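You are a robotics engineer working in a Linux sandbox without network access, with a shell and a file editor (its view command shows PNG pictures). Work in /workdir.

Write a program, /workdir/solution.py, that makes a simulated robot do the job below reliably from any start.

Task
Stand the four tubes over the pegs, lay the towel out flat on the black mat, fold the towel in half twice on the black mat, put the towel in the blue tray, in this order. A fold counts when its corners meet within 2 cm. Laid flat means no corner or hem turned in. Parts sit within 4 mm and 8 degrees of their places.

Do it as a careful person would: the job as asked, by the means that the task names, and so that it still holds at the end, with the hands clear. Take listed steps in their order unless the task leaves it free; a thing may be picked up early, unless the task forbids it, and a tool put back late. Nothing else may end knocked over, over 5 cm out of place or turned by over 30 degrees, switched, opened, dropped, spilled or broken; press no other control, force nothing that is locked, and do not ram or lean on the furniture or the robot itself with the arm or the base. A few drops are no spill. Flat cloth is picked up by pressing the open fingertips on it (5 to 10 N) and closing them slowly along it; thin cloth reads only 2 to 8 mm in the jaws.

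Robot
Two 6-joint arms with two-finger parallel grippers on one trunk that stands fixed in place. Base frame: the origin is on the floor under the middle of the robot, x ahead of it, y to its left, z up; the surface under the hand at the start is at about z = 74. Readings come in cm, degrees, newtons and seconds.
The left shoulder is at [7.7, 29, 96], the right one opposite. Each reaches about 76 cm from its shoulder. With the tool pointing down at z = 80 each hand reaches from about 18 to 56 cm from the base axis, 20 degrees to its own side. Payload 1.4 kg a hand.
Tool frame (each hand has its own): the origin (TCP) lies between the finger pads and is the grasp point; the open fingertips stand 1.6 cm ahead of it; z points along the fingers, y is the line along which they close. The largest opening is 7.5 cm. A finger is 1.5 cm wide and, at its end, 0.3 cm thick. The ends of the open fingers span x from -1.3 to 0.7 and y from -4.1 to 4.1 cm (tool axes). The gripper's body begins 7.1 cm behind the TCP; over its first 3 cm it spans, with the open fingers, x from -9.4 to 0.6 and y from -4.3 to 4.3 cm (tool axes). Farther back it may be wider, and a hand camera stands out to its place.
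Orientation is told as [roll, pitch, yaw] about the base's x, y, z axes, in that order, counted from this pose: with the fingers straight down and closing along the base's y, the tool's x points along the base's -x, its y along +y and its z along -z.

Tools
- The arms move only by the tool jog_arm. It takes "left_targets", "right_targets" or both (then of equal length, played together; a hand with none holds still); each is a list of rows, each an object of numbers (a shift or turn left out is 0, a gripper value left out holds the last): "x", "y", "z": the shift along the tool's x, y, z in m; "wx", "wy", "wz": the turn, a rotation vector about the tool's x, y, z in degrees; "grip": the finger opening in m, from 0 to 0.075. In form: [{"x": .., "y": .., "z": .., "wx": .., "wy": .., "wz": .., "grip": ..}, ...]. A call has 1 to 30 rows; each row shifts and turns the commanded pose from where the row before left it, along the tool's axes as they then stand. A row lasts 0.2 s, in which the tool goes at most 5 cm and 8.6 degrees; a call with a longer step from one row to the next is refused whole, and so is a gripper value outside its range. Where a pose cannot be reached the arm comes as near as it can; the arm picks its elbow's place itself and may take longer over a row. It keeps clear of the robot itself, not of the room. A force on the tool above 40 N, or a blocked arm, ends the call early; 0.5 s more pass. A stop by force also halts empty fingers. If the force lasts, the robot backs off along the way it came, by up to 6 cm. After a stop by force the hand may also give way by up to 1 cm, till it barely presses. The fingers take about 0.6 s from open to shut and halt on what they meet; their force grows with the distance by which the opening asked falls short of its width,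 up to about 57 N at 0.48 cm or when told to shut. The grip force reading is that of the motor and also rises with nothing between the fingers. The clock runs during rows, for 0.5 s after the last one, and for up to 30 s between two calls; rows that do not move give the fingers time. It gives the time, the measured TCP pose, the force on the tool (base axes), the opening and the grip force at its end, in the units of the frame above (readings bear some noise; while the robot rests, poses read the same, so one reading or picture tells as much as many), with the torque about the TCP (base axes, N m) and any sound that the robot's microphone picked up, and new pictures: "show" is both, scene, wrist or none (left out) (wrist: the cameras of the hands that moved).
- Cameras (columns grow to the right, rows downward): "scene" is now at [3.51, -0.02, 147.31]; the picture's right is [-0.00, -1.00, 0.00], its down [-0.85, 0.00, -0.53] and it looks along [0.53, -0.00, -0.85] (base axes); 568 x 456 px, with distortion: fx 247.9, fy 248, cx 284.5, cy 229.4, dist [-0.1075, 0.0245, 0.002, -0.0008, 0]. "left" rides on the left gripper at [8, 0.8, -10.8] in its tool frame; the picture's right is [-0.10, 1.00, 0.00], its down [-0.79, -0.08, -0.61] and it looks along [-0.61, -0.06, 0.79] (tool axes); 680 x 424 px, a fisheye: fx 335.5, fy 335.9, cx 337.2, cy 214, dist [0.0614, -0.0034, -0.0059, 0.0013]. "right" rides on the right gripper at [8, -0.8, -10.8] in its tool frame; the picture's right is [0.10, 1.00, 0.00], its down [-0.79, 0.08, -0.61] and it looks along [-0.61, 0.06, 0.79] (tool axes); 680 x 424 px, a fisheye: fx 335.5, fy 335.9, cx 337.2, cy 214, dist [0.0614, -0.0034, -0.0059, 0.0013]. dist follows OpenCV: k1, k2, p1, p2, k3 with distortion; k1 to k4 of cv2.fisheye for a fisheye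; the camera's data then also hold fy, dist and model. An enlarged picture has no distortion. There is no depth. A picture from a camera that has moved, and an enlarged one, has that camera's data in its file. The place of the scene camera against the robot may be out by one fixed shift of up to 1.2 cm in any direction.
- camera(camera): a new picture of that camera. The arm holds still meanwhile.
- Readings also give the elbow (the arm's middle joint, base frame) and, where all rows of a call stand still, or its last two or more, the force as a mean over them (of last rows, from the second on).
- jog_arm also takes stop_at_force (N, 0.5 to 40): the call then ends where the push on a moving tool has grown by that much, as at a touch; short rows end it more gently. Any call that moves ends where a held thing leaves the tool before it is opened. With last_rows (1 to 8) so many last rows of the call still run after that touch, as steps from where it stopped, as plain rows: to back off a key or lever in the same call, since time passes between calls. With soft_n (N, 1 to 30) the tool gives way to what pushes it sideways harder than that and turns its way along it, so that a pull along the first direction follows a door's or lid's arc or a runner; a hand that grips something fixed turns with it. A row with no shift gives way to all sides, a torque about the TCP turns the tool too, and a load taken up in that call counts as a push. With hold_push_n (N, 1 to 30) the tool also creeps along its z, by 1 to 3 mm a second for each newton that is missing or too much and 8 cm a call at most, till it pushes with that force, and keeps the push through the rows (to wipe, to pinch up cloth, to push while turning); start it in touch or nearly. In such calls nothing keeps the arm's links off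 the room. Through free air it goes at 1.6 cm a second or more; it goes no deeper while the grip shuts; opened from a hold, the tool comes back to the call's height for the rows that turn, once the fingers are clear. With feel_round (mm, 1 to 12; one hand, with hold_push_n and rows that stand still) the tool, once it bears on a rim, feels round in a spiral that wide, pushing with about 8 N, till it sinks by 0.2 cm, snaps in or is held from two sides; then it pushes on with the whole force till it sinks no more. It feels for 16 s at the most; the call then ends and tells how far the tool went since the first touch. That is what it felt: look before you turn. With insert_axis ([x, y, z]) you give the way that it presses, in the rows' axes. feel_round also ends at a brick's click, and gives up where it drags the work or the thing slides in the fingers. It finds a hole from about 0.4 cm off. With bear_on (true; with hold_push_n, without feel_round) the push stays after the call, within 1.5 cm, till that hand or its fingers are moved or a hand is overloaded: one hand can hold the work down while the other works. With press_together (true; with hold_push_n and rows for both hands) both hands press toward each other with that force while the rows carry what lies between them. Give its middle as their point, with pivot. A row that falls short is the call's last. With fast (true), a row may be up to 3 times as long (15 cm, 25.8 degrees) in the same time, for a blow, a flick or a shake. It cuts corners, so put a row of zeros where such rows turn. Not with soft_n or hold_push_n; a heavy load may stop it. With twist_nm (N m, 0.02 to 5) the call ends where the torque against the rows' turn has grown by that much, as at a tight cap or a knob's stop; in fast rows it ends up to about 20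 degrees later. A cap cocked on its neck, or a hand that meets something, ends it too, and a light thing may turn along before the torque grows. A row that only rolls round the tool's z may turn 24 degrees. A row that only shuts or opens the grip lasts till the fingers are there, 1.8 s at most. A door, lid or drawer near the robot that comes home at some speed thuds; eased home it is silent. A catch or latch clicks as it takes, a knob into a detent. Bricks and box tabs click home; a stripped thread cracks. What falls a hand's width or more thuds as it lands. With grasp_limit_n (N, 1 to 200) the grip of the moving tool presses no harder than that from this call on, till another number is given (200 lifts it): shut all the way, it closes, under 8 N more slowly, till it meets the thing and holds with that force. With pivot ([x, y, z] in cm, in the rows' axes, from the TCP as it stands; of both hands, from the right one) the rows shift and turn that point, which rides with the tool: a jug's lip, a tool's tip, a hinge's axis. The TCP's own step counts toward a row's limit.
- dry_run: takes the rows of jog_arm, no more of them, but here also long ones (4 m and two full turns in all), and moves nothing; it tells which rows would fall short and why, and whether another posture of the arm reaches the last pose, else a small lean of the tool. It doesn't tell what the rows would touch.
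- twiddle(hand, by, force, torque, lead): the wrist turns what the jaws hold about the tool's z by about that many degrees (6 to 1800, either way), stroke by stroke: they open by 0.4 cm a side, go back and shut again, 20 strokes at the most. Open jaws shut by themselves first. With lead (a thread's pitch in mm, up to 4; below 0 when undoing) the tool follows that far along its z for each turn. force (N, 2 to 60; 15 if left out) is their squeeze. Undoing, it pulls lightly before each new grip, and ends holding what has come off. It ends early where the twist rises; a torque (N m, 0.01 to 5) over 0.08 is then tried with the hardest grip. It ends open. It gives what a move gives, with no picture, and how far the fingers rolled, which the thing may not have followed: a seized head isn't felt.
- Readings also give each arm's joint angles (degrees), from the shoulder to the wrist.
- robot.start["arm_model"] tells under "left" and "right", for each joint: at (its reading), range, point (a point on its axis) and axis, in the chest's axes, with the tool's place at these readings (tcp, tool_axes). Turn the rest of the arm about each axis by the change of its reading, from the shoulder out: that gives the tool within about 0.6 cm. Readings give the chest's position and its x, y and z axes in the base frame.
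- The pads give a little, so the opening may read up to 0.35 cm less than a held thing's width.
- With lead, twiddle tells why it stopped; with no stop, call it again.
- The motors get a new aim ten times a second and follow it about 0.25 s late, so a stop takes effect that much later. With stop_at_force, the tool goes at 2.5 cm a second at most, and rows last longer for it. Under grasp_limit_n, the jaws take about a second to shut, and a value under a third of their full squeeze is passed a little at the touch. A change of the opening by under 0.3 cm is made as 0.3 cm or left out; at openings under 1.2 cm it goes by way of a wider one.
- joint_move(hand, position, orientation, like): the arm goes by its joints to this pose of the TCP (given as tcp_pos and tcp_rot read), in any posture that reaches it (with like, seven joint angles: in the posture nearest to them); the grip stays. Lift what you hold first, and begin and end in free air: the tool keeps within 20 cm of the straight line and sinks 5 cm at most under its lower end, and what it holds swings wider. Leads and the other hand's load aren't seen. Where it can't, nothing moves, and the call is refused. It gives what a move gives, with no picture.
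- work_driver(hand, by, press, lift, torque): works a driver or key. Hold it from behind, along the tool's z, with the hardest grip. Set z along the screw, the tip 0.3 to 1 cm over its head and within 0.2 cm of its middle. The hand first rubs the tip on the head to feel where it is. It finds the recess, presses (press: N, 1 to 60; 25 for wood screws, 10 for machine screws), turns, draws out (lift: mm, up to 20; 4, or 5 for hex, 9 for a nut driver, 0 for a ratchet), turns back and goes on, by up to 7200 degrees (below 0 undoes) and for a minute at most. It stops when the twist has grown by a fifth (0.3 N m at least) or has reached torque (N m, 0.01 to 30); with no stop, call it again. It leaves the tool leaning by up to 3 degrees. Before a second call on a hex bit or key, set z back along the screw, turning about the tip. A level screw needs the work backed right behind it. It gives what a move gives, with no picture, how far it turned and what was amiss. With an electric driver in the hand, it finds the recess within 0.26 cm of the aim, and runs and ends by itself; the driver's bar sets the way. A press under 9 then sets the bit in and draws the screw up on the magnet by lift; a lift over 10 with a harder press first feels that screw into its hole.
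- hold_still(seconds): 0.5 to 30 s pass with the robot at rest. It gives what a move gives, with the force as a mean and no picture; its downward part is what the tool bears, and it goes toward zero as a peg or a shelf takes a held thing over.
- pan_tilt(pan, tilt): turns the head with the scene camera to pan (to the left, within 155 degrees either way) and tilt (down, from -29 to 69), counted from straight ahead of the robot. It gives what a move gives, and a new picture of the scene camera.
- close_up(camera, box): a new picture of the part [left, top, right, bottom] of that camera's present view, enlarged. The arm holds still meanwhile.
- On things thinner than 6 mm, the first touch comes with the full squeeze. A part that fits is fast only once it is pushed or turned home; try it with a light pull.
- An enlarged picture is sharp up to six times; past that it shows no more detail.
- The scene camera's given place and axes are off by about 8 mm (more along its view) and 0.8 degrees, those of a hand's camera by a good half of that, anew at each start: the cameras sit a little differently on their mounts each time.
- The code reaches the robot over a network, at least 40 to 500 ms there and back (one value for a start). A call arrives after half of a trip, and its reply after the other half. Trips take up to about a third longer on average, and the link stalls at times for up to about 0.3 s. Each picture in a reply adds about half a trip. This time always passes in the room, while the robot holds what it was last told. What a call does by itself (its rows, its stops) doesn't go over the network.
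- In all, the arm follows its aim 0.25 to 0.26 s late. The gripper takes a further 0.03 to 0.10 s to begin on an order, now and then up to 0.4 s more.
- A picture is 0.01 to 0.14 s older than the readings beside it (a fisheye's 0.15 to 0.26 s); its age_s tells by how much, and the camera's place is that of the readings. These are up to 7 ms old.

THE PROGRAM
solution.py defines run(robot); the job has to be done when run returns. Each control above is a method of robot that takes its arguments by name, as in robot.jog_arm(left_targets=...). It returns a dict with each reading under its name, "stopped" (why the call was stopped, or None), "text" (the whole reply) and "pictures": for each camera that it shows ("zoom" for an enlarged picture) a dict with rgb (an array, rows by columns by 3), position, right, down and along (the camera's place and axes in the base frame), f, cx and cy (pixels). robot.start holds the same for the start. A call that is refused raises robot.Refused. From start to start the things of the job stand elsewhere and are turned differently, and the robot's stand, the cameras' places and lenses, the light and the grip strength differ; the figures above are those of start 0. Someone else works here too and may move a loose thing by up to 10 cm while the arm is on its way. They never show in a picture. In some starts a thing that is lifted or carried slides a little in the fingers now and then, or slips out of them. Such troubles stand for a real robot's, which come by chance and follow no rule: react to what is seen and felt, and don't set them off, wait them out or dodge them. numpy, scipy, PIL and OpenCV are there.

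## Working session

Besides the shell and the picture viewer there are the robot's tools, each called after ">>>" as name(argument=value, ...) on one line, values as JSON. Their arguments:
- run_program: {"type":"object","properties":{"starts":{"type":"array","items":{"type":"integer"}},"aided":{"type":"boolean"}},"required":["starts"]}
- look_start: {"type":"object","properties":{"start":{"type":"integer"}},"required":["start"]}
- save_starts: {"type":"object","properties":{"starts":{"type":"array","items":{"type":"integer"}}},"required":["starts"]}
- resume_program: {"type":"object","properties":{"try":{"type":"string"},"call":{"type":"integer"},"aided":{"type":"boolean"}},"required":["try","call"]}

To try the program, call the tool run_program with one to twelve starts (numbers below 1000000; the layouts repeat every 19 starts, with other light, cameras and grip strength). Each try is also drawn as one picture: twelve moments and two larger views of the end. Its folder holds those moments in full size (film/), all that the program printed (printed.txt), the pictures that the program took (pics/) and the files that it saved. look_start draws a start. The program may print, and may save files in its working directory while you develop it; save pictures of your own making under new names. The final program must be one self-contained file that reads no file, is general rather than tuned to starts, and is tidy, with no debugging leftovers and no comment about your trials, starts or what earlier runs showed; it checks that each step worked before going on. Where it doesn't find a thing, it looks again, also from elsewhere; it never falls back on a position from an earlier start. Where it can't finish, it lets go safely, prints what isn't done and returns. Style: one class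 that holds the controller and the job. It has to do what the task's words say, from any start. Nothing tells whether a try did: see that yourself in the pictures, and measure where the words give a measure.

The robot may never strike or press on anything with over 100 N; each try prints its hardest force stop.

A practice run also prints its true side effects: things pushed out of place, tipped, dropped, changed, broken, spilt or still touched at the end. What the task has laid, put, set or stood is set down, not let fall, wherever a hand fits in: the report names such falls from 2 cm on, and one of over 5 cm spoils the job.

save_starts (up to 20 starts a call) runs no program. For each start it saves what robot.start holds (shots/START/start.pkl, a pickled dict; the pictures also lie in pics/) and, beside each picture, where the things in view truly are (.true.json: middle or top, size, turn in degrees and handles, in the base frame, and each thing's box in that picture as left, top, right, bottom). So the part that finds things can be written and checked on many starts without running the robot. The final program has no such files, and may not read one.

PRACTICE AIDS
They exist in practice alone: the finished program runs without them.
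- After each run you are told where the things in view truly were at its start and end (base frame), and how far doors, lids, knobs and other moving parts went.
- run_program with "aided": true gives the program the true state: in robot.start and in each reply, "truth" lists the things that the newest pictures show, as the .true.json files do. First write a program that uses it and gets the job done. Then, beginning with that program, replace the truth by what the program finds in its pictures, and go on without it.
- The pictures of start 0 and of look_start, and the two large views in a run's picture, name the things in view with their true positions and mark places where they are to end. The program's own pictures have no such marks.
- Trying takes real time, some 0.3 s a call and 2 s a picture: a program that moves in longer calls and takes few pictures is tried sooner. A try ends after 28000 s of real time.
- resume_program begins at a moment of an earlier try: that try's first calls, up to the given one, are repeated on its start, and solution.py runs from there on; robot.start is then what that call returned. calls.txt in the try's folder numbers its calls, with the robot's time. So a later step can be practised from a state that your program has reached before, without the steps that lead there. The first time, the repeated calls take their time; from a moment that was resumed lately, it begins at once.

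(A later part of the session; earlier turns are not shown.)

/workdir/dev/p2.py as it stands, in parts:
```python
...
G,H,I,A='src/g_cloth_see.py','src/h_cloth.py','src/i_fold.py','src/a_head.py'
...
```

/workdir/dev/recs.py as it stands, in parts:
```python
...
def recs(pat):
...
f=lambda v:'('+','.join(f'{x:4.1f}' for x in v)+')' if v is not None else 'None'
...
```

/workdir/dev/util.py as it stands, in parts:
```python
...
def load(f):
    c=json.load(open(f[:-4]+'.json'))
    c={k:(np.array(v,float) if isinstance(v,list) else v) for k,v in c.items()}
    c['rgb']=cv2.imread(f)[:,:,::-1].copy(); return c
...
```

```bash
cd /workdir && cat dev/mixin.py dev/story.py dev/packs.py dev/recs.py; python3 dev/story.py '130*' | cut -c1-700
```

```text
import pickle, time, sys, os
np.set_printoptions(precision=2, suppress=True, linewidth=200)
class Dev(Job):
    def __init__(self, robot):
        super().__init__(robot); self.calls = 0; self.t0 = time.time(); self.logf = open('log.txt', 'w'); self.tag = ''
        os.makedirs('v', exist_ok=True)
    def log(self, *a):
        print(f"[{self.calls} t={self.now.get('t')} rt={time.time()-self.t0:.0f}]", *a, file=self.logf, flush=True)
    def call(self, tool, **kw):
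        r = super().call(tool, **kw); self.calls += 1
        known = ('left_', 'right_', 'chest', 'head pan', 'left joints', 'right joints')
        odd = {k: v for k, v in r.items() if not k.startswith(known) and k not in ('t', 'text', 'pictures', 'truth', 'taken', 'stops so far') and v}
        if odd: self.log('ODD', tool, odd)
        return r
    def look(self, camera, box=None):
        v = super().look(camera, box)
        d = {k: x for k, x in v.items() if k != 'rgb'}; d['truth'] = self.now.get('truth'); d['mat'] = self.mat; d['gain'] = self.gains[camera]
        d['hands'] = {h: self.pose(h) for h in HANDS}; d['widths'] = {h: self.now.get(h + '_width') for h in HANDS}
        name = f'v/{self.calls:04d}_{camera}' + ('' if box is None else '_z')
        pickle.dump(d, open(name + '.pkl', 'wb')); cv2.imwrite(name + '.png', np.round(v['rgb'] / d['gain'])[:, :, ::-1].astype(np.uint8)); self.last = v['name'] = name
        return v
    def say(self, h, tag=''):
        p, R = self.pose(h); g, G = self.aim(h)
        self.log(tag, h, 'tip', self.tip(h), 'err', p - g, 'z', R[:, 2], 'x', R[:, 0], 'F', np.array(self.now[h + '_contact_force']), 'w', self.now[h + '_width'], 'g', self.now[h + '_gripper_force'])
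    def save(self, name):
        d = {k: v for k, v in self.__dict__.items() if k not in ('robot', 'logf', 't0', 'nudges')}
        pickle.dump(d, open(f'state_{name}.pkl', 'wb')); self.log('SAVED', name)
    def restore(self, run, name):
        self.__dict__.update(pickle.load(open(f'/workdir/runs/{run}/state_{name}.pkl', 'rb')))
        self.now.update(self.robot.start)
        if isinstance(self.obstacles, dict): self.obstacles = list(self.obstacles.values())
    def truth(self, name):
        return [t for t in (self.now.get('truth') or []) if t['name'] == name]
    def cal(self, p):
        T = np.array(self.mat_true)
        return (np.asarray(p, float) - T) @ self.turn([0, 0, self.mat[2]]).T + [self.mat[0], self.mat[1], MAT_Z]
    def corners_true(self):
        t = self.truth('towel')
        if self.truth('black mat'): self.mat_true = self.truth('black mat')[0]['top']
        return (self.cal(t[0]['own_corners']), t[0]['lies_open']) if t else (None, None)
    def note(self, tag):
        c, o = self.corners_true()
        self.log('shot', self.last, tag, '[[]]' if c is None else c.round(1).tolist(), o or 0, None if c is None else np.linalg.norm(c - np.roll(c, -1, 0), axis=1))
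    def shot(self, pts, tag):
        v = self.close_look(self.overview, pts); self.note(tag); return v
    def hang(self):
        w = super().hang(); self.log('MARK hung', w); return w
    def trail(self, hand):
        self.log('TRAIL', hand, self.now[hand + '_width']); super().trail(hand)
    def put_down(self):
        self.log('BLOCKED', sys.exc_info()[1]); super().put_down()
    def see_towel(self, z=MAT_Z + 0.3, tag=None):
        plan = super().see_towel(z); self.note(tag or self.tag or 'see')
        self.log('corners', round(plan['area']), [(c['tip'][:2].round(1).tolist(), round(c['doubt'], 1), round(c['missing'], 1)) for c in plan['corners']])
        return plan
    def lift(self, holds, *a):
        ok = super().lift(holds, *a)
        for h in holds: self.say(h, f'PINCH {ok} room {holds[h]["room"]:.1f} at {holds[h]["tip"]}')
        return ok
    @property
    def no(self): return int(os.getcwd().split('start')[-1])
    @property
    def run_no(self): return int(os.getcwd().split('/')[-1][:3])
    def true_scene(self):
        self.look('scene'); self.corners_true(); self.see_tubes()
    def see_tubes(self):
        b = super().see_tubes(); self.log('BENCH', b['covered'], len(b['pegs']), [t[:2].round(1).tolist() for t in b['tubes']]); return b
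    def move_tube(self, hand, tube, peg, height, A, B):
        self.log('PLAN', tube, peg, height, 'lean', round(np.degrees(np.arcsin(-A[2, 0]))), 'heads', [round(float(self.heading(F[:, 1]) - 90)) for F in (A, B)], 'rooms', self.room(hand, (tube + height * UP, A)).round(1), self.room(hand, (peg + height * UP, B)).round(1))
        super().move_tube(hand, tube, peg, height, A, B)
    def review_tube(self, hand, view):
        a = self.tube; super().review_tube(hand, view); self.log('REVIEW', a[0], self.tube[0] - a[0], self.tube[1] - a[1], 'foot', self.held_tube(hand)[0], 'err', self.pose(hand)[0] - self.aim(hand)[0])
    def fit_peg(self, view, foot, *a):
        g = super().fit_peg(view, foot, *a)
        if a: self.log('PEG', g if g is None else g - foot)
        return g
    def fit_tube(self, view, foot, axis=UP, doubt=(1, 1, .01, .01, .01)):
        g = super().fit_tube(view, foot, axis, doubt)
        if doubt[2] == 0.5: self.log('TUBE', g and (g[0] - foot, g[2]))
        return g
def run(robot):
    j = Dev(robot)
    try: main(j)
    except Exception as e:
        import traceback; j.log('CRASH', traceback.format_exc()); print('CRASH', repr(e)[:80])
import sys,glob,re
for r in sorted(glob.glob('/workdir/runs/'+sys.argv[1])):
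    out=[]
    for l in open(r+'/log.txt'):
        if m:=re.search(r'shot \S+ (\w+) \[\[.*\]\] ([\d.]+)',l):
            if m[1]!='hung': out.append(f"| {m[1]}={m[2]}")
        elif m:=re.search(r'STYLE \((.*?)\) (.*)',l): out.append('S'+m[1].replace(', ','/')+('e' if 'True' in m[2] else ''))
        elif m:=re.search(r'PINCH.* w ([\d.]+)',l): out.append(m[1])
        elif m:=re.search(r'MARK hung ([\d.]+)',l): out.append(f"w{float(m[1]):.0f}")
        elif m:=re.search(r'BLOCKED (.*)',l): out.append('SLIP' if 'left the tool' in m[1] else 'BLOCK:'+m[1][:60])
        elif 'CRASH' in l: out.append('CRASH')
    print(r[-11:],' '.join(out))
exec(open('/workdir/dev/off.py').read())
from recs import recs
# packs.py pattern tag cols width [names]
tag=sys.argv[2]; ims=[]
for n,d in recs(sys.argv[1]):
    if tag not in d or (len(sys.argv)>5 and n not in sys.argv[5].split(',')): continue
    x=d[tag]; v=view(x['run']+'/'+x['pic']); j=job(); j.mat=v['mat']; F=d['flat']['F']; 
    mid,half=((F[0]+F[1])/2+[6,0,0],(10,20)) if tag.startswith('fold1') else (F[1]+[6,7.5,0],(10,12.5))
    if tag.startswith('tray'): mid,half=x['p'],(11,13)
    CELL=0.05; rgb,grid=j.plan_view(v,mid,half,MAT_Z+0.6); im=np.clip(rgb[::-1,::-1,::-1]*(215/np.percentile(rgb,97)),0,255).astype(np.uint8).copy(); H,W=im.shape[:2]
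    P=lambda p: ip((W-1-(p[1]-grid[0,0,1])/CELL,H-1-(p[0]-grid[0,0,0])/CELL))
    for i,p in enumerate([] if x['L'] is None else x['L']):
        q=j.at_height(v,j.project(v,p),MAT_Z+0.6); cv2.circle(im,P(q),4,(255,0,0),1); cv2.putText(im,str(i+1),tuple(np.add(P(q),(4,-4)).tolist()),0,0.7,(255,60,0),2)
    cv2.putText(im,n,(3,22),0,0.8,(0,255,255),2); ims.append(im)
mont('pics/m.png',int(sys.argv[3]),int(sys.argv[4]),ims)
import sys,glob,json,re,numpy as np
def recs(pat):
    out=[]
    for r in sorted(glob.glob('/workdir/runs/'+pat)):
        d={}
        for l in open(r+'/log.txt'):
            if ' REC ' in l:
                x=json.loads(l.split(' REC ')[1]); x={k:(np.array(v,float) if isinstance(v,list) else v) for k,v in x.items()}; x['run']=r; x['call']=int(l[1:].split()[0]); d.setdefault(x['round'],{})[x['tag']]=x
        out+=[(r.split('start')[1]+'.'+str(k),v) for k,v in d.items()]
    return out
f=lambda v:'('+','.join(f'{x:4.1f}' for x in v)+')' if v is not None else 'None'
def pair(L): return np.linalg.norm(L[:,None]-L,axis=2).max()
if __name__=='__main__':
  RS=recs(sys.argv[1]); what=sys.argv[2] if len(sys.argv)>2 else '12t'
  if '1' in what:
    print('fold1: short | base moved L,R | true err L, R | measured L,R (vs base est)')
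    for n,d in RS:
        if 'fold1' not in d: continue
        a,b=d['flat'],d['fold1']; L=b['L']; F=a['F']
        print(f"{n:5}",b['P']['short'],'near',f(F[0][:2]),'mv',f((L[3]-a['L'][3])),f((L[0]-a['L'][0])),'| err',f(L[2]-L[3]),f(L[1]-L[0]),'| meas',*[f((b[k]-F[i])[:2]) if b[k] is not None else None for i,k in enumerate(('TL','TR'))],round(b['area']))
  if '2' in what:
    print('fold2: extra | L1 moved | L2-L1, L3-L1, L4-L1 | pair | meas')
    for n,d in RS:
        if 'fold2' not in d: continue
        a,b=d['fold1'],d['fold2']; L=b['L']
        print(f"{n:5}",b['P']['extra'],'mv',f((L[0]-a['L'][0])[:2]),'|',*[f(L[i]-L[0]) for i in (1,2,3)],f'| {pair(L):.1f} | meas',f((b['T']-d['flat']['F'][1])[:2]) if b['T'] is not None else None,round(b['area']))
  if 't' in what:
    print('tray: deep | change of L2-L1, L3-L1, L4-L1 | pair | L1 in tray | fit err')
    for n,d in RS:
        if 'tray' not in d or d['tray']['L'] is None: continue
        a,b=d['fold2'],d['tray']; L=b['L']; A=a['L']; t=b['true']
        print(f"{n:5}",b['P']['deep'],'|',*[f(L[i]-L[0]-A[i]+A[0]) for i in (1,2,3)],f'| {pair(A):.1f}->{pair(L):.1f} |',*([f((L[0]-t[:3])),f((b['p']-t[:3])[:2]),round(b['yaw']-t[3])] if t is not None else []),round(b['area']))
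30_start120 | see=0.31 | see=0.34 0.35 0.2 w29 | see=0.53 0.23 0.17 w33 | see=0.54 0.45 0.72 w33 | see=0.54 0.28 0.17 w35 | see=0.55 0.25 0.2 w37 | see=0.57 0.2 0.23 w31 | see=0.52 0.17 0.2 w39 | see=0.55 0.5 0.15 w32 | see=0.53 0.17 0.17 w39 | see=0.56 0.55 0.2 w31 | see=0.57 0.25 0.25 w31 | see=0.73 0.15 0.2 w32 | see=0.99 0.23 0.2 w30 | see=0.98 | see=0.98 0.28 0.17 | fold1=0.51 0.3 | fold2=0.27
30_start121 | see=0.3 BLOCK:the fingers got no hold of the towel | see=0.31 | see=0.27 0.29 0.18 w32 | see=0.33 0.34 0.25 w35 | see=0.47 0.67 0.23 w26 | see=0.85 0.23 0.25 w31 | see=1.0 | see=1.0 0.14 0.2 w31 | see=0.98 | see=0.99 0.2 0.23 w31 | see=1.0 | see=1.0 0.27 0.25 | fold1=0.52 0.25 | fold2=0.27 | see=0.27 0.25 0.16 w19 | see=0.29 0.32 0.18 w19 | see=0.13 BLOCK:a pose was out of reach | see=0.18 BLOCK:a pose was out of reach | see=0.18 BLOCK:the fingers got no hold of the towel | see=0.32 CRASH
30_start122 | see=0.3 | see=0.29 0.3 0.21 w28 | see=0.53 0.42 0.32 w29 BLOCK:a pose was out of reach | see=0.57 0.38 0.21 w33 | see=0.59 0.21 0.19 w24 | see=0.97 0.15 0.15 w32 | see=0.99 0.08 0.17 | fold1=0.58 0.19 | fold2=0.29 | see=0.29 0.86 0.13 w34 | see=0.69 0.11 0.15 w32 | see=0.99 | see=0.99 0.15 0.23 | fold1=0.52 0.34 | fold2=0.26 | see=0.26 0.3 0.17 w18 | see=0.28 0.17 0.21 w42 | see=0.56 0.23 0.21 w31 | see=0.91 0.17 0.17 w32 | see=1.0 | see=1.0 0.25 0.27 w31 | see=0.99 | see=1.0 0.17 0.21 | fold1=0.52 0.23 | fold2=0.29
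30_start123 | see=0.3 | see=0.39 0.32 0.24 w28 | see=0.46 0.69 0.16 w30 | see=0.43 0.2 0.3 w18 | see=0.36 0.18 0.32 SLIP | see=0.24 0.13 0.4 w28 | see=0.45 SLIP | see=0.47 0.2 0.23 w26 | see=0.72 0.26 0.2 w28 | see=0.86 0.26 0.23 w29 | see=0.87 0.23 0.21 w26 | see=0.88 SLIP | see=0.87 0.3 0.2 w28 | see=0.88 0.21 0.21 w27 | see=0.87 0.21 0.2 w29 | see=0.89 0.23 0.21 w29 | see=0.84 0.0 0.16 BLOCK:stopped in row 8 (left hand): the force on the tool passed i | see=0.84 0.18 0.16 w26 | see=0.87 0.29 0.16 w30 | see=0.97 0.16 0.21 w31 | see=1.0 0.0 0.27
30_start124 | see=0.3 BLOCK:the fingers got no hold of the towel | see=0.32 | see=0.27 0.25 0.17 w25 | see=0.35 0.2 0.33 w21 | see=0.97 0.25 0.2 w32 | see=0.98 | see=0.95 0.17 0.23 w30 | see=0.95 | see=0.97 0.2 0.2 w32 | see=0.99 0.25 0.28 | fold1=0.52 0.35 | fold2=0.28 | see=0.28 0.25 0.2 w25 | see=0.62 0.17 0.23 w32 | see=0.98 0.23 0.2 | fold1=0.52 0.88 | fold2=0.27 | see=0.27 0.2 0.3 w19 | see=0.29 0.0 0.25 | see=0.3 0.17 0.17 w31 | see=0.27 0.28 0.2 w29 | see=0.27 0.17 0.28 w30 | see=0.26 0.28 0.28 w31 | see=0.84 0.17 0.17 w30 | see=0.99 | see=1.0 0.2 0.28 | fold1=0.5 0.65 | fold2=0.27
30_start125 | see=0.3 BLOCK:the fingers got no hold of the towel | see=0.32 | see=0.27 0.38 0.19 w29 | see=0.47 0.42 0.19 w28 | see=0.47 0.15 0.19 w24 | see=0.97 0.15 0.15 w31 | see=0.96 | see=0.97 0.19 0.38 w31 | see=0.99 0.19 0.19 w32 | see=0.99 | see=1.0 0.15 0.27 | fold1=0.5 0.42 | fold2=0.27 | see=0.27 BLOCK:a pose was out of reach | see=0.27 0.23 0.3 w15 | see=0.46 0.19 0.23 w31 | see=0.88 0.19 0.19 w31 | see=0.98 0.15 0.08 w33 | see=0.97 | see=0.98 0.27 0.19 | fold1=0.55 0.42 | fold2=0.28
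30_start126 | see=0.31 SLIP | see=0.29 BLOCK:the fingers got no hold of the towel | see=0.29 SLIP | see=0.37 0.24 0.0 | see=0.34 0.21 0.27 w28 | see=0.32 0.27 0.3 w31 | see=0.41 0.18 0.24 w35 | see=0.29 0.21 0.3 w34 | see=0.3 0.18 0.24 w40 | see=0.44 0.24 0.24 w28 | see=0.36 0.27 0.3 w38 | see=0.33 0.27 0.21 w19 | see=0.6 0.15 0.33 w29 | see=0.52 0.24 0.21 w27 | see=0.93 0.18 0.24 w30 | see=0.95 | see=0.95 0.21 0.18 w31 | see=0.95 | see=0.96 0.18 0.21 w31 | see=0.94 0.18 0.27 w31 | see=0.94 0.27 0.21 w32 | see=0.96 | see=0.98 0.18 0.21 w31 | see=0.98 | see=0.99 0.15 0.18 w31 | see=0.99 0.3 0.27 | fold1=0.51 0.33 | fold2=0.27
30_start127 | see=0.3 BLOCK:the fingers got no hold of the towel | see=0.32 CRASH
30_start128 | see=0.31 | see=0.35 0.26 0.31 w24 | see=0.59 0.29 0.18 w31 | see=0.98 | see=0.99 0.24 0.29 w31 | see=1.0 | see=1.0 0.15 0.26 | fold1=0.51 0.42 | fold2=0.26 | see=0.26 0.29 0.24 w20 | see=0.4 0.0 0.22 | see=0.42 0.22 0.29 w35 | see=0.6 0.18 0.24 w31 | see=1.0 | see=1.0 0.02 0.18 | see=0.98 0.0 0.18 | see=0.99 0.18 0.18 w30 | see=1.0 0.26 0.18 | fold1=0.48 0.7 | fold2=0.25
30_start129 | see=0.3 | see=0.34 SLIP | see=0.4 0.28 0.28 w29 | see=1.0 | see=1.0 0.24 0.2 w32 | see=1.0 | see=1.0 0.2 0.24 | fold1=0.53 0.32 | fold2=0.28 | see=0.28 0.24 0.24 w27 | see=0.72 0.32 0.2 w37 | see=0.68 0.2 0.16 w28 | see=0.98 | see=0.98 0.2 0.24 w32 | see=0.99 | see=0.99 0.2 0.2 w31 | see=0.98 | see=0.99 0.24 0.2 w31 | see=0.99 | see=1.0 0.16 0.28 w31 | see=1.0 | see=1.0 0.2 0.16 w31 | see=1.0 | see=1.0 0.24 0.2 w31 | see=0.98 | see=1.0 0.2 0.16 | fold1=0.53 0.72 | fold2=0.28
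30_start130 | see=0.3 | see=0.32 0.0 0.24 | see=0.33 0.0 0.31 | see=0.35 0.24 0.24 w27 | see=0.53 0.2 0.27 w19 | see=0.64 0.17 0.2 w32 | see=1.0 0.2 0.2 w32 | see=1.0 | see=1.0 0.27 0.27 | fold1=0.51 0.34 | fold2=0.27 | see=0.27 SLIP | see=0.26 0.31 0.24 w19 | see=0.3 0.03 0.27 | see=0.31 0.27 0.17 w37 | see=0.59 0.48 0.17 SLIP | see=0.45 0.27 0.17 w23 | see=0.98 0.31 0.17 w30 | see=0.99 | see=1.0 SLIP | see=0.97 | see=0.97 0.27 0.24 w31 | see=0.99 | see=1.0 SLIP | see=0.99 | see=0.99 0.17 0.2 w31 | see=1.0 | see=1.0 0.17 0.24 w32 | see=1.0 0.2 0.24 | fold1=0.53 0.27 | fold2=0.27
30_start131 | see=0.31 | see=0.35 SLIP | see=0.36 0.2 0.22 w30 | see=0.46 0.18 0.18 w32 | see=0.44 0.47 0.18 w30 | see=0.58 0.31 0.18 w31 | see=0.87 0.23 0.25 w31 | see=0.99 | see=0.99 0.0 0.23 | see=0.98 | see=0.98 BLOCK:stopped in row 3 (left hand): the force on the tool passed i | see=0.98 0.0 0.0 | see=0.99 | see=0.99 0.0 0.0 | see=0.99 BLOCK:stopped in row 3 (left hand): the force on the tool passed i | see=0.99 0.0 0.0 | see=0.98 0.2 0.22 w31 | see=1.0 | see=1.0 0.22 0.18 w31 | see=1.0 | see=1.0 0.25 0.2 | fold1=0.54 0.32 | fold2=0.27
```

```bash
cd /workdir && python3 dev/packs.py '130*' fold1 3 640 && cp pics/m.png pics/m1.png && python3 dev/packs.py '130*' fold2 6 330
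```

```text
(no output)
```

View /workdir/pics/m1.png

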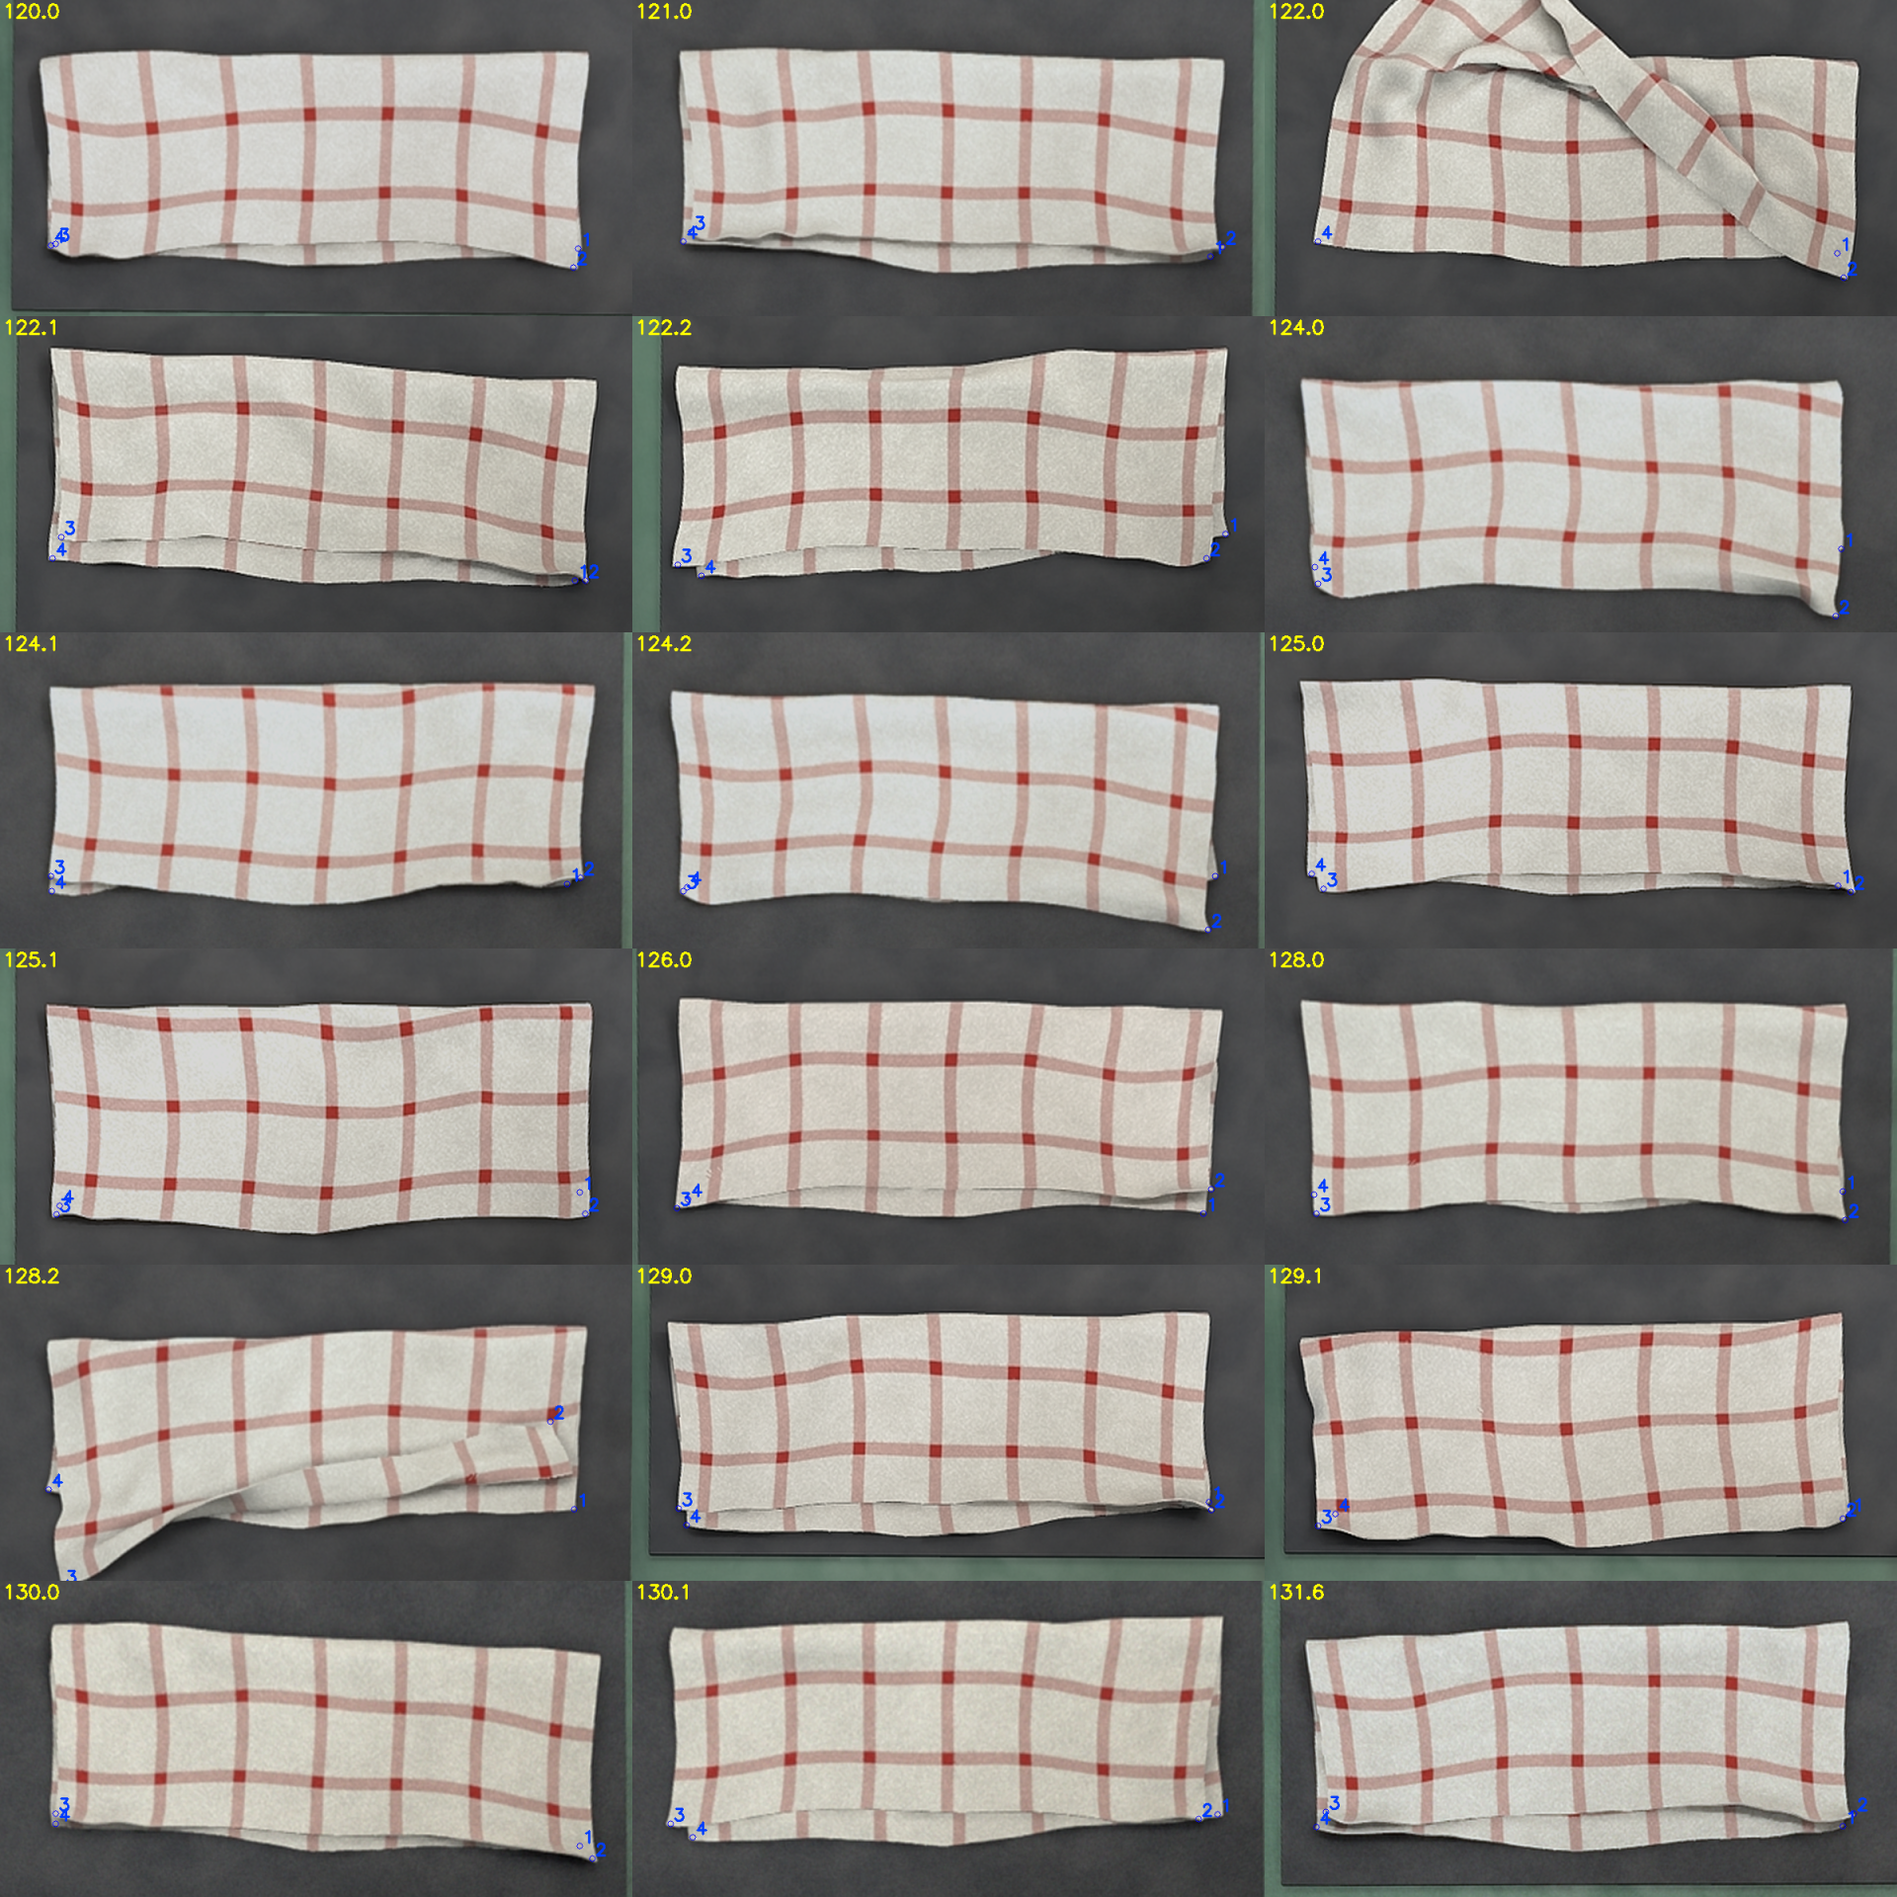

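View /workdir/pics/m.png

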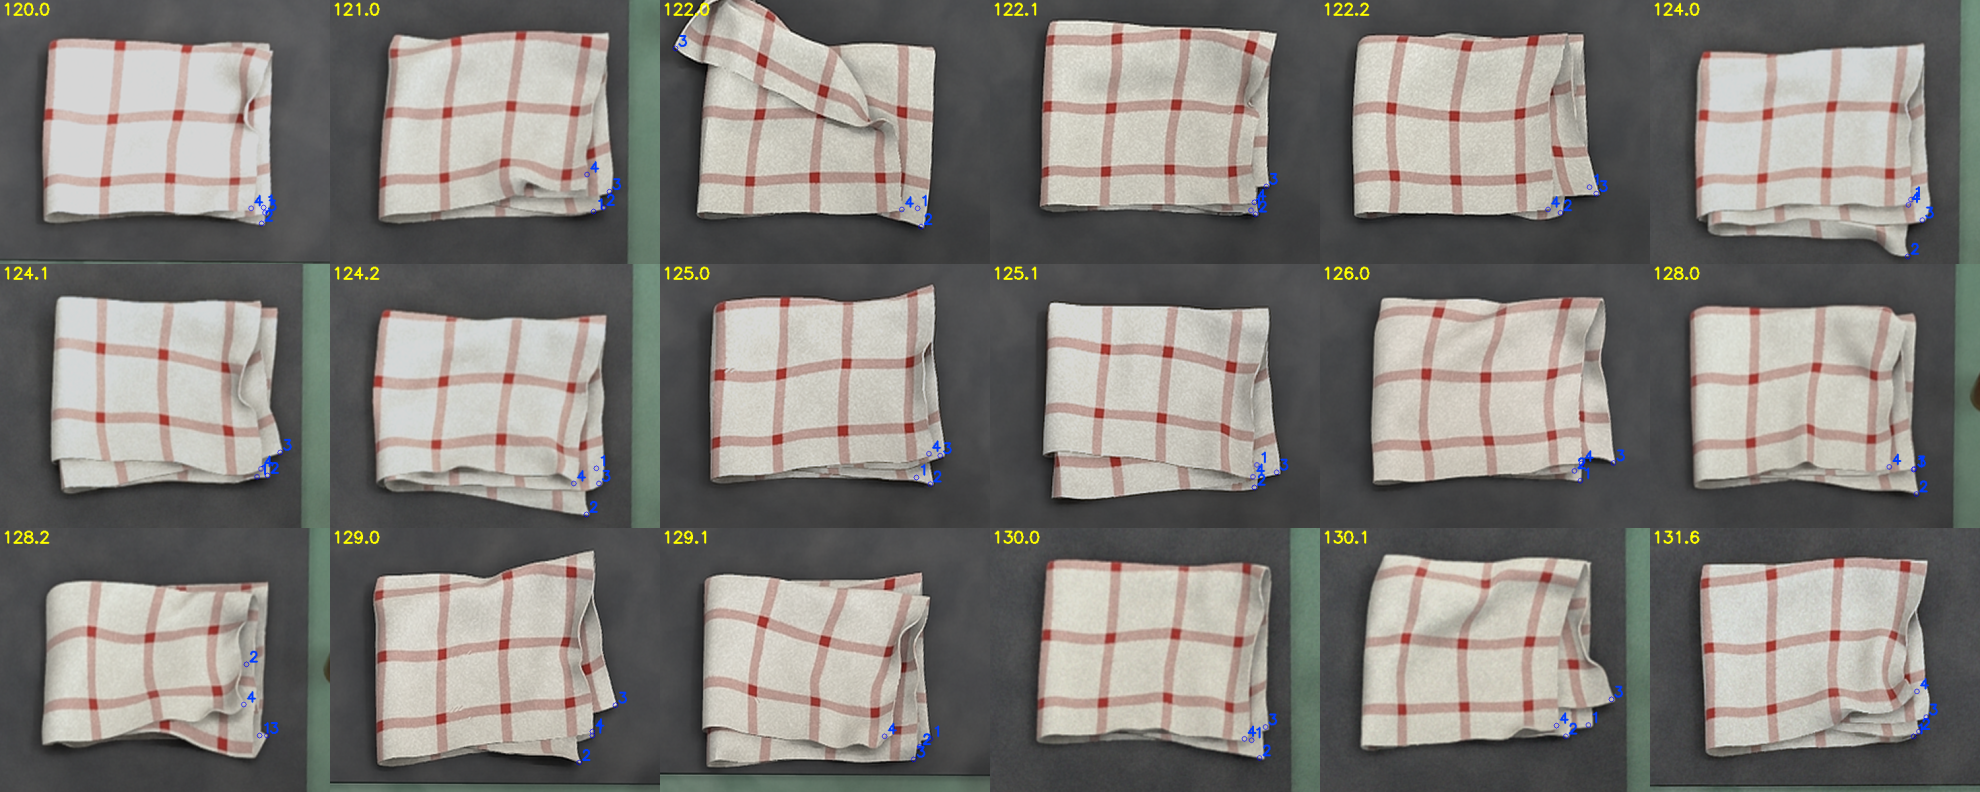

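```bash
cd /workdir && cat > dev/t50.py <<'E'
import sys; sys.path.insert(0,'/workdir/dev')
from recs import *
RS=recs(sys.argv[1])
print('fold1: cdip inset | missing | flat true-est NL NR FL FR | open1: FL-NL0, FR-NR0 | fold1 same | tips - near')
for n,d in RS:
    if 'fold1' not in d: continue
    a,o,b=d['flat'],d['open1'],d['fold1']; F=a['F']; A=a['L'][[3,0,2,1]]
    print(n,a['P']['cdip'],a['P']['inset'],f(a['missing']),'|',*[f((A[i]-F[i])) for i in range(4)],'\n      open',*[f(o['L'][k]-F[i]) for k,i in((3,0),(0,1),(2,0),(1,1))],'\n      done',*[f(b['L'][k]-F[i]) for k,i in((3,0),(0,1),(2,0),(1,1))],'tips',*[f((o['tips'][i]-F[i])[:2]) for i in (0,1)])
E
python3 dev/t50.py '130*'
```

```text
fold1: cdip inset | missing | flat true-est NL NR FL FR | open1: FL-NL0, FR-NR0 | fold1 same | tips - near
120.0 2 1.5 ( 0.6, 0.3,-0.2,-0.5) | ( 0.5,-0.0, 1.0) ( 0.3, 0.3, 0.7) (-0.0,-0.1, 0.1) (-0.2,-0.2, 0.8) 
      open ( 0.6,-0.0, 1.2) ( 0.5, 0.1, 0.5) ( 2.3,-1.3, 1.2) ( 0.6, 0.3, 0.6) 
      done ( 0.3,-0.0, 0.8) ( 0.4, 0.1, 0.5) ( 0.1,-0.4, 1.4) (-0.7, 0.3, 0.2) tips ( 2.7,-1.7) ( 2.7, 1.8)
121.0 3.5 1.5 ( 0.6, 0.8, 0.4,-0.1) | ( 0.4, 0.1, 1.0) ( 0.3, 0.5, 1.2) (-0.1,-0.3, 0.1) (-0.0,-0.4, 0.1) 
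      open ( 0.3, 0.1, 0.9) ( 0.2, 0.2, 0.9) ( 1.9,-0.7, 1.4) ( 1.5,-0.5, 1.7) 
      done ( 0.3, 0.1, 0.9) ( 0.1, 0.0, 0.5) ( 0.7,-0.6, 1.3) ( 0.2,-0.5, 1.8) tips ( 2.8,-1.6) ( 2.7, 1.4)
122.0 2 2.5 ( 0.0, 0.4, 0.2,-0.2) | ( 0.1, 0.1, 0.4) ( 0.2, 0.4, 0.8) (-0.3,-0.3, 0.1) (-0.1, 0.1, 0.8) 
      open ( 0.7, 0.0, 0.2) ( 0.7, 0.5, 0.8) (22.8,-10.2, 2.1) (-0.1, 0.9, 1.9) 
      done ( 0.6, 0.0, 0.1) ( 0.4, 0.4, 0.1) (21.7,-11.2, 2.5) (-1.3,-0.0, 0.2) tips ( 2.7,-2.8) ( 2.8, 3.0)
122.1 3.5 2.5 (-0.2, 0.5, 0.3,-0.1) | ( 0.1, 0.0, 0.1) ( 0.2, 0.4, 0.8) (-0.8,-0.4, 0.9) (-0.3,-0.2, 0.3) 
      open (-0.0, 0.1, 0.1) ( 0.2, 0.3, 0.6) ( 1.1,-0.6, 0.7) ( 1.2,-0.1, 1.6) 
      done (-0.0, 0.1, 0.1) ( 0.1, 0.3, 0.5) ( 1.2,-0.6, 0.6) ( 0.0,-0.3, 0.8) tips ( 2.6,-2.7) ( 2.8, 2.2)
122.2 2 1.5 ( 0.1, 0.4,-0.4, 0.0) | (-0.0,-0.2, 0.1) ( 0.1, 0.2, 0.1) (-0.1, 0.2, 0.7) (-0.1, 0.0, 0.1) 
      open ( 0.1,-1.1, 0.1) ( 1.9,-0.8, 0.1) ( 1.1, 0.2, 0.9) ( 1.8, 1.6, 1.5) 
      done ( 0.1,-1.0, 0.1) ( 2.0,-0.9, 0.1) ( 0.7, 0.4, 0.5) ( 0.2, 0.5, 0.9) tips ( 2.6,-1.3) ( 2.8, 2.1)
124.0 2 1.5 ( 0.1, 0.5, 0.4,-0.3) | ( 0.1,-0.2, 0.2) ( 0.3, 0.2, 0.5) (-0.4,-0.1, 0.2) ( 0.0,-0.3, 0.5) 
      open ( 0.7, 0.2, 0.1) ( 1.2, 0.3, 0.1) ( 0.6,-1.6, 1.2) (-1.7, 0.1, 0.6) 
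      done ( 0.7, 0.2, 0.1) ( 1.1, 0.1, 0.1) (-0.7,-0.2, 0.9) (-3.4, 0.5, 0.7) tips ( 2.5,-1.4) ( 2.5, 1.5)
124.1 3.5 1.5 ( 0.1, 0.6, 0.1, 0.4) | ( 0.3, 0.3, 0.1) ( 0.1, 0.7, 0.1) (-0.7,-0.5, 1.6) (-0.4, 0.1, 0.1) 
      open ( 0.2, 0.4, 0.1) ( 0.1, 0.7, 0.1) ( 0.6,-0.4, 1.0) ( 1.5, 0.2, 2.0) 
      done (-0.0, 0.3, 0.1) ( 0.0, 0.5, 0.1) ( 0.6, 0.1, 1.1) (-0.1,-0.1, 1.4) tips ( 2.6,-1.2) ( 2.7, 1.4)
124.2 2 2.5 ( 0.1, 0.9, 0.7, 0.1) | ( 0.0,-0.2, 0.2) ( 0.5, 0.7, 1.6) (-0.7,-0.6, 0.1) (-0.2,-0.4, 0.1) 
      open ( 0.0,-0.2, 0.2) ( 0.7, 0.4, 1.3) ( 1.4,-2.0, 1.3) (-1.2, 0.3, 1.7) 
      done ( 0.0,-0.2, 0.1) ( 0.5,-0.1, 0.7) (-0.6,-0.1, 1.0) (-2.9, 0.3, 0.7) tips ( 2.4,-3.2) ( 2.8, 2.2)
125.0 3.5 1.5 (-0.1, 0.3,-0.2,-0.3) | ( 0.0,-0.2, 0.5) ( 0.1, 0.5, 0.7) (-0.8,-0.5, 2.0) (-0.2,-0.2, 0.7) 
      open ( 0.9, 0.2, 0.4) ( 0.1, 0.6, 0.7) ( 0.3,-1.2, 0.2) ( 0.5,-0.0, 1.9) 
      done ( 0.9, 0.2, 0.2) (-0.1, 0.5, 0.4) ( 0.0,-0.5, 0.1) (-0.6,-0.2, 0.8) tips ( 2.9,-1.4) ( 2.7, 1.7)
125.1 2 2.5 (-0.2,-0.1, 0.2, 0.2) | (-0.4,-0.2, 0.5) ( 0.0, 0.0, 0.1) (-0.6,-0.6, 1.0) (-0.5, 0.0, 0.3) 
      open (-0.4,-0.2, 0.4) ( 0.9,-0.3, 0.2) ( 0.2,-1.2, 1.1) ( 0.8,-0.4, 1.1) 
      done (-0.4,-0.2, 0.2) ( 0.9,-0.4, 0.1) (-1.1,-0.1, 0.7) (-0.5,-0.7, 0.3) tips ( 2.6,-2.2) ( 2.7, 1.5)
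126.0 2 2.5 ( 0.2, 0.2,-0.3, 0.2) | ( 0.0,-0.1, 0.4) (-0.4, 0.2, 0.1) ( 0.1, 0.4, 0.1) (-0.2,-0.1, 0.2) 
      open ( 0.0,-0.1, 0.3) (-0.4, 0.2, 0.1) ( 0.2,-0.7, 1.9) ( 2.2, 0.4, 1.7) 
      done ( 0.0, 0.0, 0.1) (-0.4, 0.2, 0.1) (-0.8, 0.6, 0.8) ( 0.6, 0.1, 1.4) tips ( 2.7,-2.5) ( 2.8, 2.1)
128.0 2 1.5 ( 0.4, 0.6, 0.2,-0.4) | ( 0.3,-0.1, 1.0) ( 0.5, 0.1, 0.7) (-0.4, 0.1, 0.2) ( 0.3,-0.4, 0.3) 
      open ( 0.9, 0.3, 0.6) ( 0.6, 0.0, 0.2) ( 0.5,-1.0, 0.6) ( 0.3, 0.0, 1.9) 
      done ( 0.8, 0.3, 0.3) ( 0.5,-0.1, 0.1) (-0.5, 0.1, 0.5) (-1.6,-0.1, 0.9) tips ( 2.7,-1.7) ( 2.6, 2.0)
128.2 2 2.5 ( 0.6, 0.3,-0.3, 0.2) | ( 0.2,-0.5, 0.8) ( 0.1, 0.2, 0.1) (-0.0, 0.5, 0.4) (-0.2, 0.3, 0.4) 
      open ( 2.0, 0.2, 0.8) ( 0.5, 0.2, 0.1) (-0.0,-0.7, 2.5) ( 5.6, 1.4, 1.9) 
      done ( 2.0, 0.2, 0.7) ( 0.5, 0.2, 0.1) (-3.9,-0.5, 0.1) ( 5.9, 1.8, 0.5) tips ( 2.7,-3.1) ( 2.6, 2.5)
129.0 3.5 1.5 ( 0.4, 0.4, 0.2,-0.3) | ( 0.2,-0.2, 0.9) ( 0.3, 0.1, 0.6) (-1.2, 0.0, 1.4) ( 0.2,-0.2, 0.2) 
      open ( 0.2,-0.2, 0.9) ( 0.2,-0.0, 0.5) ( 1.4, 0.5, 0.5) ( 0.5, 0.1, 1.8) 
      done ( 0.2,-0.1, 0.9) ( 0.2,-0.0, 0.4) ( 1.4, 0.5, 0.5) (-0.8, 0.1, 1.6) tips ( 2.7,-0.7) ( 2.5, 1.6)
129.1 2 2.5 ( 0.8, 0.2, 0.2, 0.7) | ( 0.3,-0.6, 0.4) (-0.1,-0.2, 1.1) (-0.1, 0.1, 0.1) (-0.5, 0.7, 0.5) 
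      open ( 0.4,-0.9, 0.1) ( 0.2,-0.4, 0.6) ( 1.7,-0.2, 1.8) ( 0.6, 1.4, 1.2) 
      done ( 0.6,-1.0, 0.1) ( 0.1,-0.5, 0.3) (-0.8,-0.3, 2.0) (-0.5, 0.1, 1.0) tips ( 2.8,-2.6) ( 2.5, 1.9)
130.0 2 2.5 ( 0.1, 0.2, 0.2, 0.0) | ( 0.0,-0.2, 0.1) ( 0.1, 0.2, 0.5) (-0.2,-0.2, 0.1) (-0.4,-0.3, 0.2) 
      open ( 0.0,-0.2, 0.1) ( 0.1, 0.2, 0.5) ( 1.6,-0.6, 1.5) ( 0.3,-0.1, 1.8) 
      done ( 0.0,-0.2, 0.1) ( 0.0, 0.1, 0.4) ( 0.2,-0.5, 1.3) (-1.1,-0.5, 1.3) tips ( 2.6,-2.2) ( 2.9, 2.8)
130.1 3.5 2.5 (-0.1, 0.3,-0.3, 0.2) | (-0.1,-0.2, 0.1) ( 0.1, 0.3, 0.9) ( 0.0, 0.4, 0.4) (-0.5, 0.4, 0.6) 
      open ( 0.1,-0.5, 0.1) ( 1.2,-0.3, 0.6) ( 0.7, 0.5, 0.6) ( 0.8, 1.3, 1.3) 
      done ( 0.1,-0.4, 0.1) ( 1.2,-0.4, 0.3) ( 0.8, 0.9, 0.5) ( 0.7, 0.9, 0.8) tips ( 2.7,-2.2) ( 2.7, 3.0)
131.6 3.5 1.5 ( 0.8, 0.4, 0.2,-0.1) | ( 0.5,-0.0, 1.1) ( 0.3, 0.2, 0.7) ( 0.0,-0.2, 0.1) (-0.0,-0.5, 0.1) 
      open ( 0.5,-0.0, 1.1) ( 0.3, 0.0, 0.6) ( 2.4,-0.7, 1.3) ( 2.1,-0.5, 1.2) 
      done ( 0.5,-0.0, 1.1) ( 0.2, 0.0, 0.5) ( 1.3,-0.7, 1.5) ( 0.6,-0.5, 1.4) tips ( 2.8,-1.3) ( 2.6, 1.7)
```

```bash
cd /workdir && cat > dev/t51.py <<'E'
import sys; sys.path.insert(0,'/workdir/dev')
from recs import *
RS=recs(sys.argv[1])
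print('fold2: a tilt idip | L3, L4 rel. to F1 at open2 | iron2 | fold2')
for n,d in RS:
    if 'fold2' not in d: continue
    a=d['flat']; F=a['F']; P=a['P']
    print(n,P['a'],P['tilt2'],P['idip'],' | '.join(' '.join(f(d[t]['L'][k]-F[1]) for k in (2,3)) for t in ('open2','iron2','fold2')), 'L1',f(d['fold2']['L'][0]-F[1]))
E
python3 dev/t51.py '130*'; python3 - <<'E'
import pickle,glob
v=pickle.load(open(sorted(glob.glob('/workdir/runs/130_start120/v/*.pkl'))[-1],'rb'))
for t in v['truth']:
    if t['name']=='towel': print(t)
E
```

```text
fold2: a tilt idip | L3, L4 rel. to F1 at open2 | iron2 | fold2
120.0 6.4 10 4 ( 0.2,-0.4, 0.3) ( 1.1, 0.4, 0.8) | ( 0.2,-0.3, 0.3) ( 0.9, 0.9, 0.8) | (-0.0,-0.2, 0.3) ( 0.1, 1.0, 0.9) L1 ( 0.4,-0.1, 0.3)
121.0 6.4 0 4 ( 1.8,-1.5, 0.5) ( 2.9, 0.0, 1.4) | ( 1.8,-1.4, 0.5) ( 2.7, 0.5, 1.5) | ( 1.6,-1.3, 0.3) ( 2.5, 0.6, 1.2) L1 ( 0.1,-0.1, 0.3)
122.0 5.2 20 4 (11.9,18.9, 2.6) ( 0.4, 1.3, 0.5) | (11.2,18.7, 2.7) ( 0.2, 1.6, 0.6) | (11.2,18.7, 2.7) ( 0.1, 1.7, 0.7) L1 ( 0.4, 0.4, 0.2)
122.1 5.2 0 4 ( 2.0,-1.2, 0.5) ( 1.0,-0.5, 1.2) | ( 2.0,-1.2, 0.5) ( 0.8,-0.1, 0.9) | ( 1.9,-0.9, 0.5) ( 0.5, 0.1, 1.0) L1 ( 0.1, 0.2, 0.4)
122.2 6.4 10 4 ( 1.5,-1.5, 0.9) ( 0.2, 2.4, 1.1) | ( 1.4,-1.1, 0.6) ( 0.2, 2.7, 1.0) | ( 1.4,-1.0, 0.3) ( 0.0, 2.8, 0.9) L1 ( 2.0,-0.5, 0.1)
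124.0 6.4 0 6 (-0.7,-0.8, 0.6) ( 1.3, 0.2, 2.2) | (-0.7,-0.8, 0.5) ( 0.9, 0.3, 1.7) | (-0.6,-0.7, 0.5) ( 0.3, 0.5, 1.1) L1 ( 1.1, 0.1, 0.1)
124.1 6.4 10 6 ( 1.5,-1.0, 1.8) ( 0.4, 0.3, 2.6) | ( 1.5,-1.0, 1.5) ( 0.3, 0.4, 2.2) | ( 1.6,-1.2, 0.8) ( 0.0, 0.4, 1.6) L1 ( 0.0, 0.4, 0.1)
124.2 5.2 20 4 (-0.3,-0.6, 0.4) ( 0.2, 0.6, 1.6) | (-0.4,-0.6, 0.3) (-0.2, 0.9, 1.1) | (-0.5,-0.5, 0.2) (-0.9, 1.6, 1.2) L1 ( 0.5,-0.2, 0.6)
125.0 6.4 20 6 ( 1.3,-0.7, 2.2) ( 1.7,-0.3, 2.4) | ( 1.3,-0.7, 2.2) ( 1.5,-0.1, 2.0) | ( 1.1,-1.0, 1.6) ( 1.3,-0.2, 1.4) L1 (-0.1, 0.5, 0.3)
125.1 5.2 0 6 ( 0.4,-1.8, 0.6) ( 0.4,-0.5, 1.9) | ( 0.4,-1.8, 0.6) ( 0.1,-0.1, 1.8) | ( 0.2,-1.8, 0.5) (-0.3, 0.1, 1.0) L1 ( 0.9,-0.4, 0.1)
126.0 5.2 10 4 ( 1.1,-2.5, 0.2) ( 1.1,-0.1, 1.8) | ( 1.1,-2.4, 0.2) ( 1.0, 0.1, 1.4) | ( 1.1,-2.4, 0.2) ( 0.6, 0.3, 1.1) L1 (-0.2, 0.1, 0.1)
128.0 6.4 20 4 ( 0.6, 0.2, 1.8) ( 2.1, 0.8, 2.0) | ( 0.6,-0.1, 1.2) ( 0.9, 1.6, 1.1) | ( 0.4, 0.0, 0.8) ( 0.5, 1.9, 0.9) L1 ( 0.6,-0.1, 0.1)
128.2 5.2 10 4 ( 0.3,-0.6, 0.4) ( 3.7, 2.5, 3.2) | ( 0.4,-0.4, 0.2) ( 2.3, 1.6, 2.6) | ( 0.3,-0.3, 0.4) ( 1.8, 1.8, 2.6) L1 ( 0.5, 0.2, 0.1)
129.0 6.4 10 6 ( 2.6,-1.7, 0.6) ( 1.2,-0.2, 0.5) | ( 2.6,-1.6, 0.9) ( 1.0,-0.0, 0.5) | ( 2.5,-1.6, 0.7) ( 0.6, 0.1, 0.5) L1 ( 0.3, 0.1, 0.5)
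129.1 5.2 20 4 (-0.7, 0.3, 0.9) ( 0.6, 2.5, 1.8) | (-0.9, 0.3, 0.6) ( 0.3, 2.9, 1.8) | (-1.4, 0.7, 0.3) (-0.3, 3.2, 1.9) L1 ( 0.1,-0.5, 0.5)
130.0 5.2 0 6 ( 1.3,-0.9, 0.6) ( 0.7, 0.7, 2.5) | ( 1.2,-0.9, 0.6) ( 0.1, 0.7, 1.6) | ( 0.9,-0.9, 0.5) (-0.2, 0.8, 1.1) L1 ( 0.0, 0.1, 0.2)
130.1 5.2 10 6 ( 2.8,-1.7, 2.1) ( 0.8, 2.0, 2.2) | ( 2.7,-1.6, 1.9) ( 0.7, 2.3, 1.9) | ( 2.7,-1.9, 1.4) ( 0.6, 2.3, 1.9) L1 ( 1.2,-0.4, 0.3)
131.6 6.4 20 6 ( 2.2,-1.2, 0.1) ( 3.4,-0.6, 1.0) | ( 2.0,-1.1, 0.1) ( 3.1,-0.2, 1.3) | ( 1.9,-1.1, 0.1) ( 3.3,-0.1, 1.3) L1 ( 0.2, 0.0, 0.6)
{'name': 'towel', 'centre': [39.4, -8.4, 74.8], 'corners': [[32.7, -16.4, 74.4], [45.7, -16.3, 74.7], [45.7, -0.2, 75.5], [32.7, 0.2, 74.8]], 'top_z': 77.5, 'own_corners': [[32.7, -16.4, 74.4], [33.4, -16.6, 74.6], [33.5, -15.4, 75.2], [33.8, -16.5, 74.6]], 'lies_open': 0.27}
```

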